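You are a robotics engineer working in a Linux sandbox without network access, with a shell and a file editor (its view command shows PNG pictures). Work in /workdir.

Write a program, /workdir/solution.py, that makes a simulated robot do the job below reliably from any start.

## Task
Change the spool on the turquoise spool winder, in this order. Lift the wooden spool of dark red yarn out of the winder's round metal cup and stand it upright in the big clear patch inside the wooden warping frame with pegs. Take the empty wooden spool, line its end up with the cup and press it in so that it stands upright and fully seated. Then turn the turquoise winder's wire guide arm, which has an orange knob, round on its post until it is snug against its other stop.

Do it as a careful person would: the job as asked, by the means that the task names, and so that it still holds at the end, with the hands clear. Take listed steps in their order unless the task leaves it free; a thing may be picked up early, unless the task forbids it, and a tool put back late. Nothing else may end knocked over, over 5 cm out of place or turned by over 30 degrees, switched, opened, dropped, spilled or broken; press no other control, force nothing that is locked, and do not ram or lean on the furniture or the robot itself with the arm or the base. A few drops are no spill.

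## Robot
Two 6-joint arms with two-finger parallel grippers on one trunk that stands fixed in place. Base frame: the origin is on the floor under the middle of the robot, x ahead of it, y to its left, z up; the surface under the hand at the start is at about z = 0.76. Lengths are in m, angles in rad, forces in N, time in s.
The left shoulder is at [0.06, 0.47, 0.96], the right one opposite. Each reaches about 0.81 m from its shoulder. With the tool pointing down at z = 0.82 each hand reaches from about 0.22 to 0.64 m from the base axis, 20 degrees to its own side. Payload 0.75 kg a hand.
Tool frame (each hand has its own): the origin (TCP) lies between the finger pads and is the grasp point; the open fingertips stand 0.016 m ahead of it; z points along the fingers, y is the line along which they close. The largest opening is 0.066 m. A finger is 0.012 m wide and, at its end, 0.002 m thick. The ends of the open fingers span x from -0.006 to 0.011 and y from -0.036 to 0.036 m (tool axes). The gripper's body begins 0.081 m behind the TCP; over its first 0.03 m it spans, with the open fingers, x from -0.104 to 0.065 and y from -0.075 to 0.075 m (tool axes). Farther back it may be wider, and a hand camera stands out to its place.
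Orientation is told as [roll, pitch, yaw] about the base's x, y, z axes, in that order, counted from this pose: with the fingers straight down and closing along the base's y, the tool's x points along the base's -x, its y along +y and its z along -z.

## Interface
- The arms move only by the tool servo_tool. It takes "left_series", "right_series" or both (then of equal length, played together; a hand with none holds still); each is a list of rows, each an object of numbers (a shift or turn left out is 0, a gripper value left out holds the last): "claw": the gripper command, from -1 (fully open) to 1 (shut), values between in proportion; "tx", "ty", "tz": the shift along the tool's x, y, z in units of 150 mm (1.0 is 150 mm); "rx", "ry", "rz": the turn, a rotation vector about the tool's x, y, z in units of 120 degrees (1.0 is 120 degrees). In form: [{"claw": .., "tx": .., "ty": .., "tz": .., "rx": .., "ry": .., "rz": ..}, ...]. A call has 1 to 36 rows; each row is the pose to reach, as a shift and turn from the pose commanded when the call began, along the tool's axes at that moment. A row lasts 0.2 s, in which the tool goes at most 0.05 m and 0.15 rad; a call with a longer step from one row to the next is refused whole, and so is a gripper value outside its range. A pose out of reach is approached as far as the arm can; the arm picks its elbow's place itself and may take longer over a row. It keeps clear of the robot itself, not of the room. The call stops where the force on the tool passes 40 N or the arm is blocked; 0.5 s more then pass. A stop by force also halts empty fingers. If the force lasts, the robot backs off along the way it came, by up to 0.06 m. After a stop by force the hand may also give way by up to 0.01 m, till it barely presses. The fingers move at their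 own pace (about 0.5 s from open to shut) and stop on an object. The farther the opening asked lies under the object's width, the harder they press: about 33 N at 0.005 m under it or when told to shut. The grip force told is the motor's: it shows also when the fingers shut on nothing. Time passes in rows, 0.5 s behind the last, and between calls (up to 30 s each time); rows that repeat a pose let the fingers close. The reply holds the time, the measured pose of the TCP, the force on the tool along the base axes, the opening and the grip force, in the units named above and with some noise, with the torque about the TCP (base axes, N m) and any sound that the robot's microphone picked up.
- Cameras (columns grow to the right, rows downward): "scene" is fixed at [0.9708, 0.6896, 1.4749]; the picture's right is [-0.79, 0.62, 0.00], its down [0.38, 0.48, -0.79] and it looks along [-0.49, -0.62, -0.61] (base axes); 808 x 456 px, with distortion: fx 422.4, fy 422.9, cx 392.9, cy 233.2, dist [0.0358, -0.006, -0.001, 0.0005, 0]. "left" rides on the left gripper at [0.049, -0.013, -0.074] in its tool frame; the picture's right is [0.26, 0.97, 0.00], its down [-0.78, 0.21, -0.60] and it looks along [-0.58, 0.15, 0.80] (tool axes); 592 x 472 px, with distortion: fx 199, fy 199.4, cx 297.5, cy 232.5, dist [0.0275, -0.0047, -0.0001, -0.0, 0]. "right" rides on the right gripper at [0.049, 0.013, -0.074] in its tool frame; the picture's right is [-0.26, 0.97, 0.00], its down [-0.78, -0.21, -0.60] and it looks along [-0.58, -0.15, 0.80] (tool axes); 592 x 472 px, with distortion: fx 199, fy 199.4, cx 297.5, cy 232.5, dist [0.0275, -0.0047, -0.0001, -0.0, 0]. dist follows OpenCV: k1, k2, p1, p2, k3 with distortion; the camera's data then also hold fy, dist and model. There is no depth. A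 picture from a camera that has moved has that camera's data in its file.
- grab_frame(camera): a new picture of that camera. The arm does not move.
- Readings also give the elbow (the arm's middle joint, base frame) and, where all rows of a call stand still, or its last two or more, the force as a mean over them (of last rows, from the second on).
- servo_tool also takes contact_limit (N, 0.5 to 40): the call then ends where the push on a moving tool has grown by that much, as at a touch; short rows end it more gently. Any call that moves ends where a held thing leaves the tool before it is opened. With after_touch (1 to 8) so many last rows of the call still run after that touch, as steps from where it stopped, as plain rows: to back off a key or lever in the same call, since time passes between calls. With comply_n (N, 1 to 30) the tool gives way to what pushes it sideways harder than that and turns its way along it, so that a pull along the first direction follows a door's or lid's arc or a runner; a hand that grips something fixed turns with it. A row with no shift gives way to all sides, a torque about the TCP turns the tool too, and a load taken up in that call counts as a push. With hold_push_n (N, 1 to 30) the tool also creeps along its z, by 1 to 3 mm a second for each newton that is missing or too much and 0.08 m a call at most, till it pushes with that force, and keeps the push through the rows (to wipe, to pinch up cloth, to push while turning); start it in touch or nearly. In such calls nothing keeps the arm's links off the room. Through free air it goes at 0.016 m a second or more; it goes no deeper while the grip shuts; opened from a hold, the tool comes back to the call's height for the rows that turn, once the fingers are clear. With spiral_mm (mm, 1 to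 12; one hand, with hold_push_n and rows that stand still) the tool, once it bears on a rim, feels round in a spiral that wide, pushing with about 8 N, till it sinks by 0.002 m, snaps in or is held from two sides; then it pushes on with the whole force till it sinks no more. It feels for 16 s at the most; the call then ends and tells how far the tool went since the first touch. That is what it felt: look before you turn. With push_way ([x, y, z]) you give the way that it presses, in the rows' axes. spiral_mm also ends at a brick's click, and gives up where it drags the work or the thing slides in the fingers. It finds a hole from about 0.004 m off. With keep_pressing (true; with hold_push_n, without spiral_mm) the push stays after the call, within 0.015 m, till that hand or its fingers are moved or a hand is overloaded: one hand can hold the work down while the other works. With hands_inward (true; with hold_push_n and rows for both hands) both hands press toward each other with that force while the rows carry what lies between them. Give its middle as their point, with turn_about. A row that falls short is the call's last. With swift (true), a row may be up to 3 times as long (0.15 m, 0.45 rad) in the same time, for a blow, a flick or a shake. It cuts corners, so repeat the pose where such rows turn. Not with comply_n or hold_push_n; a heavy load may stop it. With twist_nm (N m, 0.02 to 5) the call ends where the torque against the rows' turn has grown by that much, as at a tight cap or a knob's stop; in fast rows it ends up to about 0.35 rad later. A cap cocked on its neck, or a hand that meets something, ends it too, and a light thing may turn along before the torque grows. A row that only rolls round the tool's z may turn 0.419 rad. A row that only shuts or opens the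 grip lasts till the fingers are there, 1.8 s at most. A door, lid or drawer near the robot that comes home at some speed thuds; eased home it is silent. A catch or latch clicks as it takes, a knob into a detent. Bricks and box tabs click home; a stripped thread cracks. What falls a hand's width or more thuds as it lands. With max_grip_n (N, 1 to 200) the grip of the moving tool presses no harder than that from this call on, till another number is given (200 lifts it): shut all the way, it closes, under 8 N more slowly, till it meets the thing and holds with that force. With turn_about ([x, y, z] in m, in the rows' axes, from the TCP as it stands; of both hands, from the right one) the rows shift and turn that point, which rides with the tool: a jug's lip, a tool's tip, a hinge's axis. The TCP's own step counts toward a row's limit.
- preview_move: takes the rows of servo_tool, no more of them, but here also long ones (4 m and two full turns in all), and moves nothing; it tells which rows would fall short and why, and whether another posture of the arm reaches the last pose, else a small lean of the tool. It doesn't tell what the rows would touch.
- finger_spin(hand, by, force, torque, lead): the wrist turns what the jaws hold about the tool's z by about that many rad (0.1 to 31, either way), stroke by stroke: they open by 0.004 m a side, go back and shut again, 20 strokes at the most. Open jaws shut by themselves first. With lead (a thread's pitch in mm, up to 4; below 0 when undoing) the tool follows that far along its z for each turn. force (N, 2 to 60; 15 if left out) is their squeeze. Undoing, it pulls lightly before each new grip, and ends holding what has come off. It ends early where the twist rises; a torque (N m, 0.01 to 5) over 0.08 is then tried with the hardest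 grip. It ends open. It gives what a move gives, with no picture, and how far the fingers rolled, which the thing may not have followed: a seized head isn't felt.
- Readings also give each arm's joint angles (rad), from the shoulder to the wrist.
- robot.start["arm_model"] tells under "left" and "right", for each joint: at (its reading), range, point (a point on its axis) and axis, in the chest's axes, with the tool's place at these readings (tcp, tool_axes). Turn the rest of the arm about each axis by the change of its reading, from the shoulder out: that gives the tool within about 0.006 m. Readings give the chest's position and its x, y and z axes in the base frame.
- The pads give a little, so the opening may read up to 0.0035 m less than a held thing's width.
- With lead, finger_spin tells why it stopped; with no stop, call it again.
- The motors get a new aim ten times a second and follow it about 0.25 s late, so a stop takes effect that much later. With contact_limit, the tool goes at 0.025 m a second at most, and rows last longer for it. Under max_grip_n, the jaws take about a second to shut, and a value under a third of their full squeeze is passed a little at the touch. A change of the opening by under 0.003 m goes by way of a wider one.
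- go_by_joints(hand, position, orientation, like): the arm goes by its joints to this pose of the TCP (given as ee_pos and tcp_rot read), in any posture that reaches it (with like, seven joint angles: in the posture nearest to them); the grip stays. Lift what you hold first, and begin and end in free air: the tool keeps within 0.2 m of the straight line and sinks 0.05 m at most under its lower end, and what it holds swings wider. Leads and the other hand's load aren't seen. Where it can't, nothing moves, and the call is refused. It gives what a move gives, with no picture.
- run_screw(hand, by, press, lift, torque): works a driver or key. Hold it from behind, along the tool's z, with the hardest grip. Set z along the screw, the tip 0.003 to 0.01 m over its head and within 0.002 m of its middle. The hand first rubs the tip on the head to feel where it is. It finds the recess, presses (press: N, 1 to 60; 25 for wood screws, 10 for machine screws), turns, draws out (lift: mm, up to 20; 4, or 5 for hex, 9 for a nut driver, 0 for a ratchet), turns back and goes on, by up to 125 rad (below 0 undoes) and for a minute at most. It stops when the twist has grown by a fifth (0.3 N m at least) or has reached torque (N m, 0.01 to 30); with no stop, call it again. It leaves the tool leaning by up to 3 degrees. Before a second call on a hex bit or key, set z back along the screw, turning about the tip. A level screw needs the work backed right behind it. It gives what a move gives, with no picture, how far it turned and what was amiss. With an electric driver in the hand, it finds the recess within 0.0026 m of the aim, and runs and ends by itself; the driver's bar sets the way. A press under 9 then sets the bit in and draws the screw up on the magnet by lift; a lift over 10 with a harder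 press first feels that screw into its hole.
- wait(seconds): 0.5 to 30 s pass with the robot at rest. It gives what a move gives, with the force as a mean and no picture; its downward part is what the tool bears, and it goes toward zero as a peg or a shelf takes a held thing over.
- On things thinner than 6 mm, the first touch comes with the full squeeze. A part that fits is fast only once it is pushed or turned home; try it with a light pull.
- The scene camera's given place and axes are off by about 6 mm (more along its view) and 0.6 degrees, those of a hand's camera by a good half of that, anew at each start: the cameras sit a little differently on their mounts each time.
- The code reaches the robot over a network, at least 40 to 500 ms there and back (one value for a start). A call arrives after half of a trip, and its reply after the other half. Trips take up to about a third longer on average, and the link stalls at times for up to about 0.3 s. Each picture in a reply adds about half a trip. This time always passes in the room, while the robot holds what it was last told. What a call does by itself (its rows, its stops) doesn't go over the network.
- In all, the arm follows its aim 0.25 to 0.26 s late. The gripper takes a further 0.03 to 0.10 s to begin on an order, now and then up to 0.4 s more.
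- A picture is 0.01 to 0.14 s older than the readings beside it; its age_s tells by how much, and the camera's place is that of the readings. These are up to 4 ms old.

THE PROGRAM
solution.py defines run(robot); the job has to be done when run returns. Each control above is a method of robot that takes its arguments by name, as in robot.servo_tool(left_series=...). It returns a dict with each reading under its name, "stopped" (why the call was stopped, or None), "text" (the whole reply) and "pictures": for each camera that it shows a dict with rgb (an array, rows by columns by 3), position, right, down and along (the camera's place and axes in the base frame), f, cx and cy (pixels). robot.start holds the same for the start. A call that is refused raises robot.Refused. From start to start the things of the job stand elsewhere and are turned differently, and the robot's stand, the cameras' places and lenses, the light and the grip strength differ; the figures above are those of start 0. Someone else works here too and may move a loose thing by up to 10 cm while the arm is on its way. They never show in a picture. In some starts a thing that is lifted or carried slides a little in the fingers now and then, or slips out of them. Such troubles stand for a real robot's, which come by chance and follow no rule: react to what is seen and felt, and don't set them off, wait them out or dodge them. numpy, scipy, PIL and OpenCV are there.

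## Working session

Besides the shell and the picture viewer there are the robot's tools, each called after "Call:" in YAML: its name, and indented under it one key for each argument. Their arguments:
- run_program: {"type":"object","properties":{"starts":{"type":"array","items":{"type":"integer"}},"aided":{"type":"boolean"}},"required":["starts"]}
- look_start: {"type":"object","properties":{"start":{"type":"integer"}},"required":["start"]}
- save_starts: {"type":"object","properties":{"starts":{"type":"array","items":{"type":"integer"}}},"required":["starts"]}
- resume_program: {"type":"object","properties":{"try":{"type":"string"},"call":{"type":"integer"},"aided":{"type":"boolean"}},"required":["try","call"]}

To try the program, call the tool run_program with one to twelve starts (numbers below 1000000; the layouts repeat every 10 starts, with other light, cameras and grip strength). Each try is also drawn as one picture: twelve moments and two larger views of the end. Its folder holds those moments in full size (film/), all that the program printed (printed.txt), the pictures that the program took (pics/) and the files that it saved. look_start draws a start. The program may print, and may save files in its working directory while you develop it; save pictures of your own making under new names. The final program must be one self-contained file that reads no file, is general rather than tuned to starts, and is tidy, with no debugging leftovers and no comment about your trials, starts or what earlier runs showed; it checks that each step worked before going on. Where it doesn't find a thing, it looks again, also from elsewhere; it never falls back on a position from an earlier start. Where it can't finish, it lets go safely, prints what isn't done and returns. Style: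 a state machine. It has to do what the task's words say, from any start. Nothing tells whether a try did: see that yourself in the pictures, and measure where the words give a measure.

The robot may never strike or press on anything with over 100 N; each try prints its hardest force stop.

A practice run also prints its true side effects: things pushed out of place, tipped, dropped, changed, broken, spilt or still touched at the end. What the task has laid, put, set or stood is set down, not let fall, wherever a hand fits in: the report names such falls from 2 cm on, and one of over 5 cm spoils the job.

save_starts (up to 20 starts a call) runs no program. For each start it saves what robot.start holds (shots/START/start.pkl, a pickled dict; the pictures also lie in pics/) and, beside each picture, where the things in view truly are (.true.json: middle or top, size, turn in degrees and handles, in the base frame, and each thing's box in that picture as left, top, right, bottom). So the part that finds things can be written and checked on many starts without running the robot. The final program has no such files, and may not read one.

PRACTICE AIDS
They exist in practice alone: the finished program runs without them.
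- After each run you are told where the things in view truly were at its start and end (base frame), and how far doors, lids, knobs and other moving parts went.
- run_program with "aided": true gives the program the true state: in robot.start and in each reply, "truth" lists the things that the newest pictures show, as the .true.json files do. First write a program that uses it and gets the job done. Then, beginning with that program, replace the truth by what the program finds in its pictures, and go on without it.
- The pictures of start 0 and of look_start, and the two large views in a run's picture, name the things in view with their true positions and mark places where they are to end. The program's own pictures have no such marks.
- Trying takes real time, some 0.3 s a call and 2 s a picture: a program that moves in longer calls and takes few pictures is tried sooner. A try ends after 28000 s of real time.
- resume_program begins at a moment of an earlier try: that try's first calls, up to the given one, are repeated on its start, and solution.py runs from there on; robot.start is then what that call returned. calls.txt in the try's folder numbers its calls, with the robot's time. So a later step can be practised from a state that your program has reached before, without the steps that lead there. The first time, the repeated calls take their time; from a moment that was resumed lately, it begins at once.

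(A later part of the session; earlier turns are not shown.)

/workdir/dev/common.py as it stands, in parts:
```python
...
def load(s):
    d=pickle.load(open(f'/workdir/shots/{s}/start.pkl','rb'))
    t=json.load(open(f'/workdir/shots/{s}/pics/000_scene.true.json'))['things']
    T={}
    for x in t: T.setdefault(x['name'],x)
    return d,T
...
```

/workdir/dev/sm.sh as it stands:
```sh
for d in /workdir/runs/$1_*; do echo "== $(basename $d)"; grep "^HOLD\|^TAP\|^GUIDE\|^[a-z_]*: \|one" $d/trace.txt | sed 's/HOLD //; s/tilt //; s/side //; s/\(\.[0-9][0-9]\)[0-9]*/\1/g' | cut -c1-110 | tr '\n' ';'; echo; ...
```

Call:
run_program:
  starts: [14,15,16,17,18,19,20,21,22,23]
  aided: true

```text
start 14: the program ran to its end; ended at 189 s after 84 calls; force stops 0; side effects: none; picture: runs/013_start14/film.png
truly, at the start (base frame, m): full spool middle [0.43, -0.08, 0.887], turned -90.0 degrees; space inside the warping board top [0.7, 0.32, 0.76], turned -90.0 degrees; empty spool middle [0.39, 0.313, 0.811], turned 140.0 degrees; spool winder chuck top [0.43, -0.08, 0.836], turned -90.0 degrees; spool winder guide arm middle [0.405, -0.185, 0.89], turned to 0.0 degrees (shut 0.0, open 75.0); spool winder run key middle [0.32, -0.12, 0.824], slid to -0.0 (shut 0.0, open 0.002); counter zero key middle [0.32, -0.055, 0.824], slid to -0.0 (shut 0.0, open 0.002); spool winder chuck middle [0.43, -0.08, 0.835], turned to -0.0 degrees (shut 0.0, open 360.0); spool winder middle [0.39, -0.05, 0.808], turned -90.0 degrees; taut yarn hank middle [0.576, 0.2, 0.813], turned -90.0 degrees
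truly, at the end (base frame, m): full spool middle [0.712, 0.322, 0.812], turned -46.0 degrees; empty spool middle [0.431, -0.081, 0.887], turned 108.0 degrees; spool winder chuck top [0.43, -0.08, 0.836], turned -90.0 degrees; spool winder guide arm middle [0.386, -0.161, 0.89], turned to 75.0 degrees (shut 0.0, open 75.0); spool winder cord middle [0.429, -0.358, 0.769]; spool winder plug middle [0.573, -0.42, 0.78], turned -88.0 degrees
truly, parts that move: spool winder guide arm turns from 0 (shut) to 75 (open) degrees: 0 at the start, 0 to 75 on the way, 75 at the end; spool winder run key slides from 0 (shut) to 2 (open) mm: -0 at the start, -0 to -0 on the way, -0 at the end; counter zero key slides from 0 (shut) to 2 (open) mm: -0 at the start, -0 to -0 on the way, -0 at the end; spool winder chuck turns from 0 (shut) to 360 (open) degrees: -0 at the start, -0.3 to 0.9 on the way, -0.3 at the end
Done.

start 15: the program ran to its end; ended at 183 s after 86 calls; force stops 0; side effects: none; picture: runs/013_start15/film.png
truly, at the start (base frame, m): full spool middle [0.48, -0.03, 0.887], turned -90.0 degrees; space inside the warping board top [0.75, 0.37, 0.76], turned -90.0 degrees; empty spool middle [0.506, 0.367, 0.811], turned -13.0 degrees; spool winder chuck top [0.48, -0.03, 0.836], turned -90.0 degrees; spool winder guide arm middle [0.455, -0.135, 0.89], turned to 0.0 degrees (shut 0.0, open 75.0); spool winder run key middle [0.37, -0.07, 0.824], slid to -0.0 (shut 0.0, open 0.002); counter zero key middle [0.37, -0.005, 0.824], slid to -0.0 (shut 0.0, open 0.002); spool winder chuck middle [0.48, -0.03, 0.835], turned to -0.0 degrees (shut 0.0, open 360.0); spool winder middle [0.44, 0.0, 0.808], turned -90.0 degrees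; taut yarn hank middle [0.626, 0.25, 0.813], turned -90.0 degrees; spool winder cord middle [0.479, -0.308, 0.769]
truly, at the end (base frame, m): full spool middle [0.76, 0.369, 0.812], turned -46.0 degrees; space inside the warping board top [0.75, 0.37, 0.76], turned -90.0 degrees; empty spool middle [0.481, -0.031, 0.887], turned -50.0 degrees; spool winder chuck top [0.48, -0.03, 0.836], turned -90.0 degrees; spool winder guide arm middle [0.436, -0.111, 0.89], turned to 75.0 degrees (shut 0.0, open 75.0); spool winder cord middle [0.479, -0.308, 0.769]
truly, parts that move: spool winder guide arm turns from 0 (shut) to 75 (open) degrees: 0 at the start, 0 to 75 on the way, 75 at the end; spool winder run key slides from 0 (shut) to 2 (open) mm: -0 at the start, -0 to -0 on the way, -0 at the end; counter zero key slides from 0 (shut) to 2 (open) mm: -0 at the start, -0 to -0 on the way, -0 at the end; spool winder chuck turns from 0 (shut) to 360 (open) degrees: -0 at the start, -0.8 to 2 on the way, -0.8 at the end
Done.

start 16: the program ran to its end; ended at 233 s after 93 calls; force stops 0; side effects: none; picture: runs/013_start16/film.png
truly, at the start (base frame, m): full spool middle [0.48, -0.08, 0.887], turned -90.0 degrees; space inside the warping board top [0.75, 0.32, 0.76], turned -90.0 degrees; empty spool middle [0.428, 0.179, 0.811], turned -137.0 degrees; spool winder chuck top [0.48, -0.08, 0.836], turned -90.0 degrees; spool winder guide arm middle [0.455, -0.185, 0.89], turned to 0.0 degrees (shut 0.0, open 75.0); counter zero key middle [0.37, -0.055, 0.824], slid to -0.0 (shut 0.0, open 0.002); spool winder run key middle [0.37, -0.12, 0.824], slid to -0.0 (shut 0.0, open 0.002); spool winder middle [0.44, -0.05,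 0.808], turned -90.0 degrees; spool winder chuck middle [0.48, -0.08, 0.835], turned to -0.0 degrees (shut 0.0, open 360.0); taut yarn hank middle [0.626, 0.2, 0.813], turned -90.0 degrees
truly, at the end (base frame, m): full spool middle [0.76, 0.321, 0.812], turned -49.0 degrees; space inside the warping board top [0.75, 0.32, 0.76], turned -90.0 degrees; empty spool middle [0.481, -0.081, 0.887], turned -151.0 degrees; spool winder chuck top [0.48, -0.08, 0.836], turned -90.0 degrees; spool winder guide arm middle [0.436, -0.161, 0.89], turned to 75.0 degrees (shut 0.0, open 75.0); spool winder cord middle [0.479, -0.358, 0.769]
truly, parts that move: spool winder guide arm turns from 0 (shut) to 75 (open) degrees: 0 at the start, 0 to 75 on the way, 75 at the end; counter zero key slides from 0 (shut) to 2 (open) mm: -0 at the start, -0 to -0 on the way, -0 at the end; spool winder run key slides from 0 (shut) to 2 (open) mm: -0 at the start, -0 to -0 on the way, -0 at the end; spool winder chuck turns from 0 (shut) to 360 (open) degrees: -0 at the start, -4 to 0.7 on the way, -4 at the end
take_spool: the spool isn't where it was
Done.

start 17: the program ran to its end; ended at 202 s after 89 calls; force stops 0; side effects: none; picture: runs/013_start17/film.png
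truly, at the start (base frame, m): full spool middle [0.43, -0.13, 0.887], turned -90.0 degrees; space inside the warping board top [0.7, 0.27, 0.76], turned -90.0 degrees; empty spool middle [0.387, 0.219, 0.811], turned -34.0 degrees; spool winder chuck top [0.43, -0.13, 0.836], turned -90.0 degrees; spool winder guide arm middle [0.405, -0.235, 0.89], turned to 0.0 degrees (shut 0.0, open 75.0); spool winder run key middle [0.32, -0.17, 0.824], slid to -0.0 (shut 0.0, open 0.002); spool winder chuck middle [0.43, -0.13, 0.835], turned to -0.0 degrees (shut 0.0, open 360.0); counter zero key middle [0.32, -0.105, 0.824], slid to -0.0 (shut 0.0, open 0.002); spool winder middle [0.39, -0.1, 0.808], turned -90.0 degrees; spool winder cord middle [0.429, -0.408, 0.769]; taut yarn hank middle [0.576, 0.15, 0.813], turned -90.0 degrees; spool winder plug middle [0.573, -0.47, 0.78], turned -88.0 degrees
truly, at the end (base frame, m): full spool middle [0.71, 0.27, 0.812], turned -49.0 degrees; empty spool middle [0.432, -0.131, 0.887], turned -54.0 degrees; spool winder chuck top [0.43, -0.13, 0.836], turned -90.0 degrees; spool winder guide arm middle [0.387, -0.211, 0.89], turned to 75.0 degrees (shut 0.0, open 75.0); spool winder cord middle [0.429, -0.408, 0.769]; spool winder plug middle [0.573, -0.47, 0.78], turned -88.0 degrees; spool winder run key middle [0.32, -0.17, 0.824], slid to -0.0 (shut 0.0, open 0.002)
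truly, parts that move: spool winder guide arm turns from 0 (shut) to 75 (open) degrees: 0 at the start, 0 to 75 on the way, 75 at the end; spool winder run key slides from 0 (shut) to 2 (open) mm: -0 at the start, -0 to -0 on the way, -0 at the end; spool winder chuck turns from 0 (shut) to 360 (open) degrees: -0 at the start, -0.4 to 3.3 on the way, 0.1 at the end; counter zero key slides from 0 (shut) to 2 (open) mm: -0 at the start, -0 to -0 on the way, -0 at the end
Done.

start 18: the program ran to its end; ended at 206 s after 90 calls; force stops 0; side effects: none; picture: runs/013_start18/film.png
truly, at the start (base frame, m): full spool middle [0.43, -0.13, 0.887], turned -90.0 degrees; space inside the warping board top [0.7, 0.27, 0.76], turned -90.0 degrees; empty spool middle [0.374, 0.156, 0.811], turned 177.0 degrees; spool winder chuck top [0.43, -0.13, 0.836], turned -90.0 degrees; spool winder guide arm middle [0.405, -0.235, 0.89], turned to 0.0 degrees (shut 0.0, open 75.0); spool winder run key middle [0.32, -0.17, 0.824], slid to -0.0 (shut 0.0, open 0.002); spool winder chuck middle [0.43, -0.13, 0.835], turned to -0.0 degrees (shut 0.0, open 360.0); counter zero key middle [0.32, -0.105, 0.824], slid to -0.0 (shut 0.0, open 0.002); spool winder middle [0.39, -0.1, 0.808], turned -90.0 degrees; spool winder cord middle [0.429, -0.408, 0.769]; taut yarn hank middle [0.576, 0.15, 0.813], turned -90.0 degrees; spool winder plug middle [0.573, -0.47, 0.78], turned -88.0 degrees
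truly, at the end (base frame, m): full spool middle [0.711, 0.271, 0.812], turned -49.0 degrees; empty spool middle [0.431, -0.129, 0.887], turned 157.0 degrees; spool winder chuck top [0.43, -0.13, 0.836], turned -90.0 degrees; spool winder guide arm middle [0.387, -0.211, 0.89], turned to 75.0 degrees (shut 0.0, open 75.0); spool winder cord middle [0.429, -0.408, 0.769]; spool winder plug middle [0.573, -0.47, 0.78], turned -88.0 degrees; spool winder run key middle [0.32, -0.17, 0.824], slid to -0.0 (shut 0.0, open 0.002)
truly, parts that move: spool winder guide arm turns from 0 (shut) to 75 (open) degrees: 0 at the start, 0 to 75 on the way, 75 at the end; spool winder run key slides from 0 (shut) to 2 (open) mm: -0 at the start, -0 to -0 on the way, -0 at the end; spool winder chuck turns from 0 (shut) to 360 (open) degrees: -0 at the start, -0 to 4 on the way, 1.8 at the end; counter zero key slides from 0 (shut) to 2 (open) mm: -0 at the start, -0 to -0 on the way, -0 at the end
Done.

start 19: the program ran to its end; ended at 211 s after 89 calls; force stops 0; side effects: none; picture: runs/013_start19/film.png
truly, at the start (base frame, m): full spool middle [0.43, -0.03, 0.887], turned -90.0 degrees; space inside the warping board top [0.7, 0.37, 0.76], turned -90.0 degrees; empty spool middle [0.289, 0.23, 0.811], turned 59.0 degrees; spool winder chuck top [0.43, -0.03, 0.836], turned -90.0 degrees; spool winder guide arm middle [0.405, -0.135, 0.89], turned to 0.0 degrees (shut 0.0, open 75.0); spool winder run key middle [0.32, -0.07, 0.824], slid to -0.0 (shut 0.0, open 0.002); counter zero key middle [0.32, -0.005, 0.824], slid to -0.0 (shut 0.0, open 0.002); spool winder chuck middle [0.43, -0.03, 0.835], turned to -0.0 degrees (shut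 0.0, open 360.0); spool winder middle [0.39, 0.0, 0.808], turned -90.0 degrees; spool winder cord middle [0.429, -0.308, 0.769]; taut yarn hank middle [0.576, 0.25, 0.813], turned -90.0 degrees
truly, at the end (base frame, m): full spool middle [0.713, 0.371, 0.812], turned -46.0 degrees; empty spool middle [0.43, -0.031, 0.887], turned 53.0 degrees; spool winder chuck top [0.43, -0.03, 0.836], turned -90.0 degrees; spool winder guide arm middle [0.386, -0.111, 0.89], turned to 75.0 degrees (shut 0.0, open 75.0); spool winder cord middle [0.429, -0.308, 0.769]; spool winder plug middle [0.573, -0.37, 0.78], turned -88.0 degrees
truly, parts that move: spool winder guide arm turns from 0 (shut) to 75 (open) degrees: 0 at the start, 0 to 75 on the way, 75 at the end; spool winder run key slides from 0 (shut) to 2 (open) mm: -0 at the start, -0 to -0 on the way, -0 at the end; counter zero key slides from 0 (shut) to 2 (open) mm: -0 at the start, -0 to -0 on the way, -0 at the end; spool winder chuck turns from 0 (shut) to 360 (open) degrees: -0 at the start, -7.1 to -0 on the way, -7.1 at the end
Done.

start 20: the program ran to its end; ended at 196 s after 87 calls; force stops 0; side effects: none; picture: runs/013_start20/film.png
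truly, at the start (base frame, m): full spool middle [0.48, -0.08, 0.887], turned -90.0 degrees; space inside the warping board top [0.75, 0.32, 0.76], turned -90.0 degrees; empty spool middle [0.391, 0.205, 0.811], turned -180.0 degrees; spool winder chuck top [0.48, -0.08, 0.836], turned -90.0 degrees; spool winder guide arm middle [0.455, -0.185, 0.89], turned to 0.0 degrees (shut 0.0, open 75.0); counter zero key middle [0.37, -0.055, 0.824], slid to -0.0 (shut 0.0, open 0.002); spool winder run key middle [0.37, -0.12, 0.824], slid to -0.0 (shut 0.0, open 0.002); spool winder chuck middle [0.48, -0.08, 0.835], turned to -0.0 degrees (shut 0.0, open 360.0); spool winder middle [0.44, -0.05, 0.808], turned -90.0 degrees; spool winder cord middle [0.479, -0.358, 0.769]
truly, at the end (base frame, m): full spool middle [0.76, 0.319, 0.812], turned -49.0 degrees; space inside the warping board top [0.75, 0.32, 0.76], turned -90.0 degrees; empty spool middle [0.482, -0.08, 0.887], turned 162.0 degrees; spool winder chuck top [0.48, -0.08, 0.836], turned -90.0 degrees; spool winder guide arm middle [0.437, -0.161, 0.89], turned to 75.0 degrees (shut 0.0, open 75.0); spool winder cord middle [0.479, -0.358, 0.769]
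truly, parts that move: spool winder guide arm turns from 0 (shut) to 75 (open) degrees: 0 at the start, 0 to 75 on the way, 75 at the end; counter zero key slides from 0 (shut) to 2 (open) mm: -0 at the start, -0 to -0 on the way, -0 at the end; spool winder run key slides from 0 (shut) to 2 (open) mm: -0 at the start, -0 to -0 on the way, -0 at the end; spool winder chuck turns from 0 (shut) to 360 (open) degrees: -0 at the start, -0.1 to 1.5 on the way, 0.1 at the end
Done.

start 21: the program ran to its end; ended at 203 s after 94 calls; force stops 0; side effects: full spool tipped; full spool was dropped, not set down; full spool was not pressed home; picture: runs/013_start21/film.png
truly, at the start (base frame, m): full spool middle [0.43, -0.08, 0.887], turned -90.0 degrees; space inside the warping board top [0.7, 0.32, 0.76], turned -90.0 degrees; empty spool middle [0.319, 0.22, 0.811], turned -79.0 degrees; spool winder chuck top [0.43, -0.08, 0.836], turned -90.0 degrees; spool winder guide arm middle [0.405, -0.185, 0.89], turned to 0.0 degrees (shut 0.0, open 75.0); spool winder run key middle [0.32, -0.12, 0.824], slid to -0.0 (shut 0.0, open 0.002); counter zero key middle [0.32, -0.055, 0.824], slid to -0.0 (shut 0.0, open 0.002); spool winder chuck middle [0.43, -0.08, 0.835], turned to -0.0 degrees (shut 0.0, open 360.0); spool winder middle [0.39, -0.05, 0.808], turned -90.0 degrees; spool winder cord middle [0.429, -0.358, 0.769]; taut yarn hank middle [0.576, 0.2, 0.813], turned -90.0 degrees; spool winder plug middle [0.573, -0.42, 0.78], turned -88.0 degrees
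truly, at the end (base frame, m): full spool middle [0.509, -0.058, 0.846], turned -62.0 degrees; space inside the warping board top [0.7, 0.32, 0.76], turned -90.0 degrees; empty spool middle [0.319, 0.22, 0.811], turned -79.0 degrees; spool winder chuck top [0.43, -0.08, 0.836], turned -90.0 degrees; spool winder guide arm middle [0.405, -0.185, 0.89], turned to 0.0 degrees (shut 0.0, open 75.0); spool winder cord middle [0.429, -0.358, 0.769]; spool winder plug middle [0.573, -0.42, 0.78], turned -88.0 degrees
truly, parts that move: spool winder guide arm turns from 0 (shut) to 75 (open) degrees: 0 at the start, 0 to 0 on the way, 0 at the end; spool winder run key slides from 0 (shut) to 2 (open) mm: -0 at the start, -0 to -0 on the way, -0 at the end; counter zero key slides from 0 (shut) to 2 (open) mm: -0 at the start, -0 to -0 on the way, -0 at the end; spool winder chuck turns from 0 (shut) to 360 (open) degrees: -0 at the start, -1.1 to -0 on the way, -1 at the end
stand_spool: stopped in row 8 (left hand): the held thing left the tool; the commanded pose is now the measured one
find_spool: the spool isn't where it was
find_spool: the spool is nowhere to be seen
find_spool: the spool is nowhere to be seen
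find_spool: the spool is nowhere to be seen
Not done: stand the red spool in the frame; seat the empty spool in the cup; swing the guide arm in

start 22: the program ran to its end; ended at 188 s after 88 calls; force stops 0; side effects: none; picture: runs/013_start22/film.png
truly, at the start (base frame, m): full spool middle [0.43, -0.08, 0.887], turned -90.0 degrees; space inside the warping board top [0.7, 0.32, 0.76], turned -90.0 degrees; empty spool middle [0.319, 0.213, 0.811], turned 25.0 degrees; spool winder chuck top [0.43, -0.08, 0.836], turned -90.0 degrees; spool winder guide arm middle [0.405, -0.185, 0.89], turned to 0.0 degrees (shut 0.0, open 75.0); spool winder run key middle [0.32, -0.12, 0.824], slid to -0.0 (shut 0.0, open 0.002); counter zero key middle [0.32, -0.055, 0.824], slid to -0.0 (shut 0.0, open 0.002); spool winder chuck middle [0.43, -0.08, 0.835], turned to -0.0 degrees (shut 0.0, open 360.0); spool winder middle [0.39, -0.05, 0.808], turned -90.0 degrees; taut yarn hank middle [0.576, 0.2, 0.813], turned -90.0 degrees; spool winder cord middle [0.429, -0.358, 0.769]
truly, at the end (base frame, m): full spool middle [0.711, 0.321, 0.812], turned -48.0 degrees; empty spool middle [0.43, -0.082, 0.887], turned 15.0 degrees; spool winder chuck top [0.43, -0.08, 0.836], turned -90.0 degrees; spool winder guide arm middle [0.386, -0.161, 0.89], turned to 75.0 degrees (shut 0.0, open 75.0); spool winder cord middle [0.429, -0.358, 0.769]; spool winder plug middle [0.573, -0.42, 0.78], turned -88.0 degrees
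truly, parts that move: spool winder guide arm turns from 0 (shut) to 75 (open) degrees: 0 at the start, 0 to 75 on the way, 75 at the end; spool winder run key slides from 0 (shut) to 2 (open) mm: -0 at the start, -0 to -0 on the way, -0 at the end; counter zero key slides from 0 (shut) to 2 (open) mm: -0 at the start, -0 to -0 on the way, -0 at the end; spool winder chuck turns from 0 (shut) to 360 (open) degrees: -0 at the start, -0 to 3.9 on the way, 3.9 at the end
Done.

start 23: the program ran to its end; ended at 189 s after 90 calls; force stops 0; side effects: none; picture: runs/013_start23/film.png
truly, at the start (base frame, m): full spool middle [0.43, -0.08, 0.887], turned -90.0 degrees; space inside the warping board top [0.7, 0.32, 0.76], turned -90.0 degrees; empty spool middle [0.385, 0.16, 0.811], turned 101.0 degrees; spool winder chuck top [0.43, -0.08, 0.836], turned -90.0 degrees; spool winder guide arm middle [0.405, -0.185, 0.89], turned to 0.0 degrees (shut 0.0, open 75.0); spool winder run key middle [0.32, -0.12, 0.824], slid to -0.0 (shut 0.0, open 0.002); counter zero key middle [0.32, -0.055, 0.824], slid to -0.0 (shut 0.0, open 0.002); spool winder chuck middle [0.43, -0.08, 0.835], turned to -0.0 degrees (shut 0.0, open 360.0); spool winder middle [0.39, -0.05, 0.808], turned -90.0 degrees; spool winder cord middle [0.429, -0.358, 0.769]; taut yarn hank middle [0.576, 0.2, 0.813], turned -90.0 degrees
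truly, at the end (base frame, m): full spool middle [0.712, 0.323, 0.812], turned -47.0 degrees; empty spool middle [0.431, -0.081, 0.887], turned 88.0 degrees; spool winder chuck top [0.43, -0.08, 0.836], turned -90.0 degrees; spool winder guide arm middle [0.387, -0.161, 0.89], turned to 75.0 degrees (shut 0.0, open 75.0); spool winder cord middle [0.429, -0.358, 0.769]; spool winder plug middle [0.573, -0.42, 0.78], turned -88.0 degrees
truly, parts that move: spool winder guide arm turns from 0 (shut) to 75 (open) degrees: 0 at the start, 0 to 75 on the way, 75 at the end; spool winder run key slides from 0 (shut) to 2 (open) mm: -0 at the start, -0 to -0 on the way, -0 at the end; counter zero key slides from 0 (shut) to 2 (open) mm: -0 at the start, -0 to -0 on the way, -0 at the end; spool winder chuck turns from 0 (shut) to 360 (open) degrees: -0 at the start, -3 to 1.3 on the way, -2.9 at the end
Done.
```

```bash
cd /workdir/dev && sh sm.sh 013; grep -v "^fit" ../runs/013_start21/trace.txt | sed -n 14,36p | cut -c1-260
```

```text
== 013_start14
[-0. 0.7 -7.1] 49.7 -0.0 m0.89;[-0.1 0.6 -7.1] 49.7 -0.1 m0.90;[0. 0.7 -7.1] 49.7 -0.1 m0.89;[0. 0.7 -7. ] 50.0 0.0 m0.84;[-0.5 0.6 -7. ] 49.7 -0.1 m0.78;[-0.5 0.6 -6.9] 49.6 -0.1 m0.74;[-0.2 0.6 -7.2] 49.8 -0.1 m0.84;TAP [2.7 -3.2 0.2];GUIDE 0.82 0.0;GUIDE 0.76 77.0;Done.;
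== 013_start15
[-1. 0.5 -7.3] 49.9 0.4 m0.88;[-0.9 0.4 -7.3] 49.8 0.3 m0.87;[1.2 0.6 -10. ] 47.3 0.5 m0.90;[1.5 0.5 -10.4] 47.6 0.7 m0.87;[1.2 0.8 -8.1] 49.9 0.3 m0.66;[0.6 0.7 -6.4] 51.1 0.0 m0.69;[2. 0.6 -12.5] 49.1 0.2 m0.85;TAP [1.8 -2.8 0.7];GUIDE 0.92 0.0;GUIDE 0.86 76.0;Done.;
== 013_start16
[-0.7 0.5 -6.8] 49.5 -0.1 m0.85;[-0.7 0.5 -6.8] 49.4 -0.1 m0.86;[-0.6 0.7 -6.9] 49.4 -0.1 m0.86;[-0.5 0.6 -7. ] 49.6 0.0 m0.83;take_spool: the spool isn't where it was;[0.3 0.8 -7. ] 49.6 -0.1 m0.76;[0.3 0.7 -6.9] 49.6 -0.1 m0.75;[0.4 0.6 -6.9] 49.6 -0.2 m0.86;TAP [2.4 -3.1 -0.1];GUIDE 0.94 0.0;GUIDE 0.80 77.0;Done.;
== 013_start17
[-1.2 0.8 -7.8] 49.8 0.2 m0.87;[-1.2 0.8 -7.6] 50.0 0.2 m0.89;[-1.2 0.8 -7.7] 50.0 0.2 m0.89;[-1.2 0.8 -7.6] 50.1 0.2 m0.86;[-1.4 0.7 -8.6] 49.0 -0.0 m0.80;[-1.4 0.7 -8.5] 49.0 -0.0 m0.85;[-1.2 0.6 -8.7] 48.9 -0.1 m0.88;TAP [2.8 -3.8 0.8];GUIDE 0.87 1.0;GUIDE 0.72 78.0;Done.;
== 013_start18
[1.7 0.9 -6.2] 49.7 0.1 m0.88;[1.7 0.8 -6.2] 49.5 0.0 m0.89;[1.8 1. -6.4] 49.4 0.1 m0.88;[3.4 0.8 -7.7] 48.6 2.8 m0.84;[-0.4 0.9 -8.6] 49.2 3.6 m0.80;[-0.4 0.9 -8.6] 49.1 3.6 m0.82;[3.9 0.4 -16.6] 45.9 5.5 m0.95;TAP [1.5 -1.3 1.9];GUIDE 0.93 0.0;GUIDE 0.85 75.0;Done.;
== 013_start19
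[-1.1 0.6 -6.9] 49.7 -0.4 m0.86;[-1.1 0.6 -6.6] 49.7 -0.3 m0.86;[-1.1 0.7 -6.4] 50.0 -0.4 m0.88;[-0.9 0.7 -6.8] 49.8 -0.3 m0.86;[-0. 0.6 -7.3] 49.4 0.1 m0.90;[-0.1 0.6 -7.3] 49.4 0.1 m0.92;[-0. 0.7 -7.2] 49.4 0.1 m0.94;TAP [2.3 -2.9 0.6];GUIDE 0.91 0.0;GUIDE 0.80 76.0;Done.;
== 013_start20
[0.3 0.8 -8.2] 49.5 -0.2 m0.84;[0.4 0.8 -8.2] 49.1 -0.2 m0.86;[0.4 1. -8.2] 49.1 -0.2 m0.84;[0.7 0.8 -8.4] 49.4 -0.1 m0.82;[-0.4 1.1 -8. ] 49.4 0.6 m0.75;[-0.4 1.1 -8. ] 49.2 0.6 m0.70;[2.9 0.9 -23.7] 49.2 0.1 m0.80;TAP [3.7 -3.6 0.4];GUIDE 0.90 0.0;GUIDE 0.83 77.0;Done.;
== 013_start21
[-0.1 0.4 -6.2] 50.0 -0.0 m0.93;[-0.1 0.4 -6.2] 49.9 -0.0 m0.92;l go t51.0 [457.2 -36.4 1044.6 49.1 -2.3] miss [-180. -382.2 18. ] F [-14 16 -6] w0.0/25 stopped in row 8 (lef;stand_spool: stopped in row 8 (left hand): the held thing left the tool; the commanded pose is now the measure;find_spool: the spool isn't where it was;find_spool: the spool is nowhere to be seen;find_spool: the spool is nowhere to be seen;find_spool: the spool is nowhere to be seen;Not done: stand the red spool in the frame; seat the empty spool in the cup; swing the guide arm in;
== 013_start22
[0.3 0.8 -8.5] 49.1 0.3 m0.88;[0.3 0.8 -8.2] 49.0 0.4 m0.86;[0.4 1. -8.2] 49.0 0.5 m0.82;[0.6 0.8 -8.4] 49.3 0.6 m0.85;[-0.6 0.9 -6.8] 49.5 0.2 m0.81;[-0.6 0.9 -6.9] 49.5 0.2 m0.79;[-0.5 0.9 -6.8] 49.5 0.1 m0.86;TAP [2.5 -5.1 0.8];GUIDE 0.83 -1.0;GUIDE 0.89 77.0;Done.;
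== 013_start23
[-1.7 0.5 -7.8] 49.6 0.5 m0.83;[-1.7 0.5 -7.8] 49.7 0.5 m0.86;[-1.6 0.6 -7.8] 49.7 0.5 m0.89;[-1.5 0.6 -7.9] 49.7 0.6 m0.86;[1.4 0.4 -7.4] 49.8 0.7 m0.84;[1.4 0.5 -7.4] 49.8 0.7 m0.88;[1.6 0.3 -7.6] 49.7 0.6 m0.88;TAP [1.9 -3.1 0.6];GUIDE 0.96 0.0;GUIDE 0.79 77.0;Done.;
l go t43.2 [441.4 -74.8 928. 48.7 -2. ] miss [0. 0.1 0.8] F [-1 0 -2] w65.9/0 f[430 -80 887]/0
CUP [-0.5 0.2 0.5]
l rest t45.1 [442. -74.5 928.1 48.7 -1.9] F [0 2 0] w52.8/32 f[431 -79 888]/0
HOLD [-0.1 0.4 -6.2] tilt 50.0 side -0.0 m0.93
l go t48.4 [441.3 -73.8 958.6 48.3 -2. ] miss [-0.7 0.7 -3.5] F [5 -6 -2] w52.8/32 f[431 -78 918]/0
STATE stand_spool cpu 12
HOLD [-0.1 0.4 -6.2] tilt 49.9 side -0.0 m0.92
l go t51.0 [457.2 -36.4 1044.6 49.1 -2.3] miss [-180. -382.2 18. ] F [-14 16 -6] w0.0/25 stopped in row 8 (left hand): the held thing left the tool; the commanded pose is now the measured one {'stopped in row 8 (left hand)': 'the held thing left the tool; the 
stand_spool: stopped in row 8 (left hand): the held thing left the tool; the commanded pose is now the measured one
STATE regroup cpu 12
l rest t52.6 [457.4 -37.5 1044.2 48.9 -2.2] F [10 -13 5] w0.0/25 f[509 -58 846]/129
l rest t54.0 [457.8 -37.2 1044.5 49. -2. ] F [-4 8 -6] w65.9/0 f[509 -58 846]/129
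l go t56.8 [458.1 -36.9 1113.6 48.9 -2. ] miss [0.3 0.3 -0.9] F [-4 6 -6] w65.9/0 f[509 -58 846]/129
STATE find_spool cpu 12
l go t59.7 [394. 35.2 1145.9 29.6 -0. ] miss [0.9 -1.5 -4.8] F [-2 5 -11] w65.9/0 
find_spool: the spool isn't where it was
STATE regroup cpu 13
STATE find_spool cpu 13
l go t66.7 [291.8 517.4 1101.3 0.5 0. ] miss [1.8 0.4 1.3] F [1 0 4] w65.9/0 
l go t70.6 [387. 438.5 1080.7 0.5 -0. ] miss [-1.4 1.4 0.7] F [-12 2 -7] w65.9/0 
l go t74.6 [332.9 284.3 1080.6 0.3 -0. ] miss [0.5 0.6 0.6] F [-2 3 -1] w65.9/0 e[319 220 811]/0
l go t78.5 [210.7 177.3 1080.2 0.2 -0.1] miss [1. 1.4 0.2] F [-4 10 -8] w65.9/0 e[319 220 811]/0
l go t84.4 [556.8 419.6 1085.6 17.8 0.1] miss [-0.7 -0.5 5.6] F [-13 1 -6] w65.9/0 
```

View /workdir/runs/013_start21/film.png

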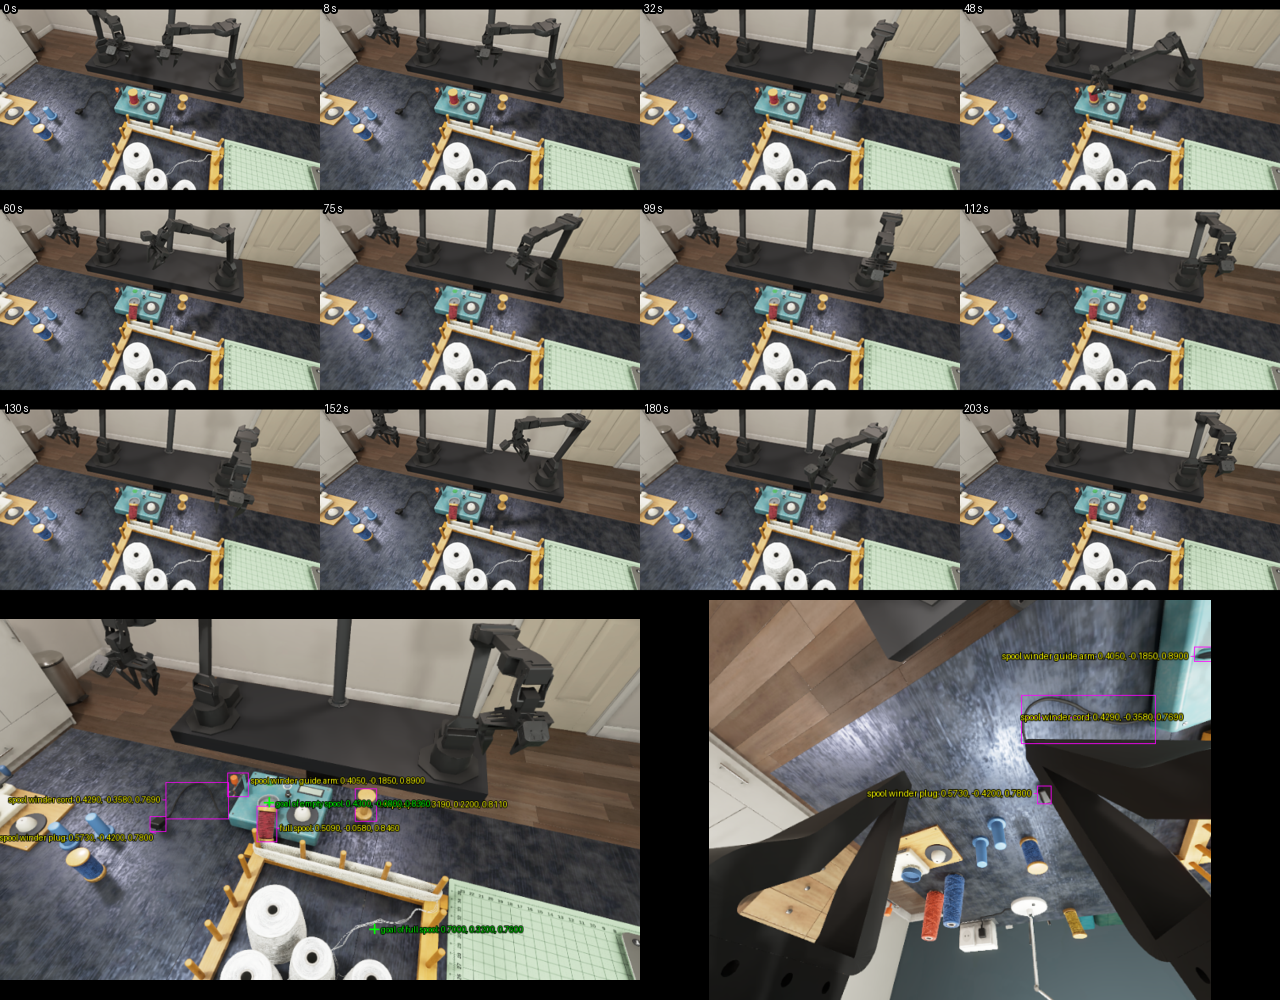

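```bash
cd /workdir/dev && python3 - <<'E'
from common import *
import glob
seen={}
for f in glob.glob('/workdir/shots/1/pics/*.true.json')+glob.glob('/workdir/shots/11/pics/*.true.json'):
    for x in json.load(open(f))['things']:
        k=(x['name'],str(x.get('centre',x.get('top'))))
        if k not in seen: seen[k]=1; print({a:b for a,b in x.items() if a!='box'})
d,T=load(1)
m=d['arm_model']['left']
for k,v in m.items(): print(k,v if not isinstance(v,list) or not isinstance(v[0],dict) else [(j.get('at'),j.get('range')) for j in v])
E
ls ../runs/013_start21/pics | grep png | tr '\n' ' '; sed -n 18,30p ../runs/013_start21/calls.txt | cut -c1-100
```

```text
{'name': 'full spool', 'centre': [0.43, -0.08, 0.887], 'size': [0.058, 0.058, 0.103], 'yaw': -90.0, 'tilt': 0, 'foot_top_z': [0.836, 0.939]}
{'name': 'space inside the warping board', 'top': [0.7, 0.32, 0.76], 'size': [0.17, 0.14], 'yaw': -90.0}
{'name': 'empty spool', 'centre': [0.319, 0.22, 0.811], 'size': [0.058, 0.058, 0.103], 'yaw': -79.0, 'tilt': 0, 'foot_top_z': [0.76, 0.863]}
{'name': 'spool winder chuck', 'top': [0.43, -0.08, 0.836], 'size': [0.062, 0.062], 'yaw': -90.0}
{'name': 'spool winder guide arm', 'centre': [0.405, -0.185, 0.89], 'handles': [[0.43, -0.185, 0.927]], 'moves': 'turns', 'axis': [0.0, 0.0, 1.0], 'pivot': [0.38, -0.185, 0.822], 'now': 0.0, 'shut_open': [0.0, 75.0]}
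{'name': 'spool winder run key', 'centre': [0.32, -0.12, 0.824], 'handles': [[0.32, -0.12, 0.825]], 'moves': 'slides', 'axis': [0.0, 0.0, -1.0], 'now': -0.0, 'shut_open': [0.0, 0.002]}
{'name': 'counter zero key', 'centre': [0.32, -0.055, 0.824], 'handles': [[0.32, -0.055, 0.825]], 'moves': 'slides', 'axis': [0.0, 0.0, -1.0], 'now': -0.0, 'shut_open': [0.0, 0.002]}
{'name': 'spool winder chuck', 'centre': [0.43, -0.08, 0.835], 'moves': 'turns', 'axis': [0.0, 0.0, 1.0], 'pivot': [0.43, -0.08, 0.836], 'now': -0.0, 'shut_open': [0.0, 360.0]}
{'name': 'spool winder', 'centre': [0.39, -0.05, 0.808], 'size': [0.3, 0.22, 0.096], 'yaw': -90.0, 'tilt': 0, 'foot_top_z': [0.76, 0.856]}
{'name': 'taut yarn hank', 'centre': [0.576, 0.2, 0.813], 'size': [0.55, 0.046, 0.046], 'yaw': -90.0, 'tilt': 0, 'foot_top_z': [0.79, 0.836]}
{'name': 'spool winder cord', 'centre': [0.429, -0.358, 0.769], 'corners': [[0.541, -0.421, 0.78], [0.47, -0.201, 0.78], [0.356, -0.368, 0.766], [0.376, -0.428, 0.765]], 'top_z': 0.78}
{'name': 'ball winder core', 'centre': [0.64, -0.58, 0.807], 'size': [0.058, 0.058, 0.095], 'yaw': -90.0, 'tilt': 0, 'foot_top_z': [0.76, 0.855]}
{'name': 'ball winder crank', 'centre': [0.56, -1.02, 0.823], 'handles': [[0.545, -1.02, 0.838]], 'moves': 'turns', 'axis': [0.0, 0.0, -1.0], 'pivot': [0.595, -1.02, 0.802], 'now': 0.0, 'shut_open': [0.0, 360.0]}
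at [1.04406, 0.1864, 0.0, 1.30428, -0.00035, 1.66347, 1.04196]
range [[-3.05433, 3.05433], [-1.81514, 1.22173], [0.0, 0.0], [0.03491, 3.10669], [-3.05433, 3.05433], [-1.8326, 2.19911], [-3.05433, 3.05433]]
point [[0.06, 0.47, -0.048], [0.06, 0.47, 0.0], [0.06, 0.47, 0.0], [0.1174, 0.3714, 0.2838], [0.2176, 0.199, 0.2998], [0.2677, 0.1129, 0.3078], [0.2671, 0.114, 0.2031]]
axis [[0.0, 0.0, -1.0], [0.8644, 0.5028, 0.0], [0.0, 0.0, 0.0], [0.8644, 0.5028, 0.0], [-0.5012, 0.8616, -0.0801], [0.8644, 0.5028, 0.0004], [0.006, -0.011, 0.9999]]
slides [False, False, False, False, False, False, False]
tcp [0.2666, 0.1151, 0.1081]
tool_axes [[-1.0, 0.0011, 0.0052], [0.0011, 0.9999, 0.011], [-0.0052, 0.011, -0.9999]]
000_left.png 000_right.png 000_scene.png 004_scene.png 005_scene.png 009_left.png 012_left.png 014_left.png 017_left.png 020_left.png 022_left.png 025_left.png 027_left.png 030_left.png 039_left.png 040_scene.png 043_scene.png 045_left.png 048_left.png 050_left.png 053_left.png 055_left.png 058_left.png 061_left.png 063_left.png 066_left.png 067_scene.png 070_scene.png 072_left.png 075_left.png 077_left.png 080_left.png 082_left.png 085_left.png 087_left.png 090_left.png 092_left.png 093_scene.png 095_scene.png 097_left.png 099_left.png 102_left.png 104_left.png 107_left.png 109_left.png 112_left.png 114_left.png 116_left.png 18 43.2 s servo_tool
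19 43.4 s grab_frame
20 45.1 s servo_tool
21 45.3 s grab_frame
22 48.4 s servo_tool
23 48.5 s grab_frame
24 51.0 s servo_tool
25 51.8 s go_by_joints
26 52.6 s servo_tool
27 54.0 s servo_tool
28 56.8 s servo_tool
29 59.7 s servo_tool
30 59.8 s grab_frame
```

```bash
cd /workdir/dev && python3 - <<'E'
import cv2,numpy as np
d='/workdir/runs/013_start21/pics/'
a=cv2.imread(d+'043_scene.png')[190:456,250:605]; a=cv2.resize(a,(780,585),interpolation=cv2.INTER_CUBIC)
ims=[a]+[cv2.resize(cv2.imread(d+n+'_left.png')[:330,76:516],(780,585),interpolation=cv2.INTER_CUBIC) for n in ('039','055','058')]
cv2.imwrite('/tmp/z.png',np.vstack([np.hstack(ims[:2]),np.hstack(ims[2:])]))
E
```

```text
(no output)
```

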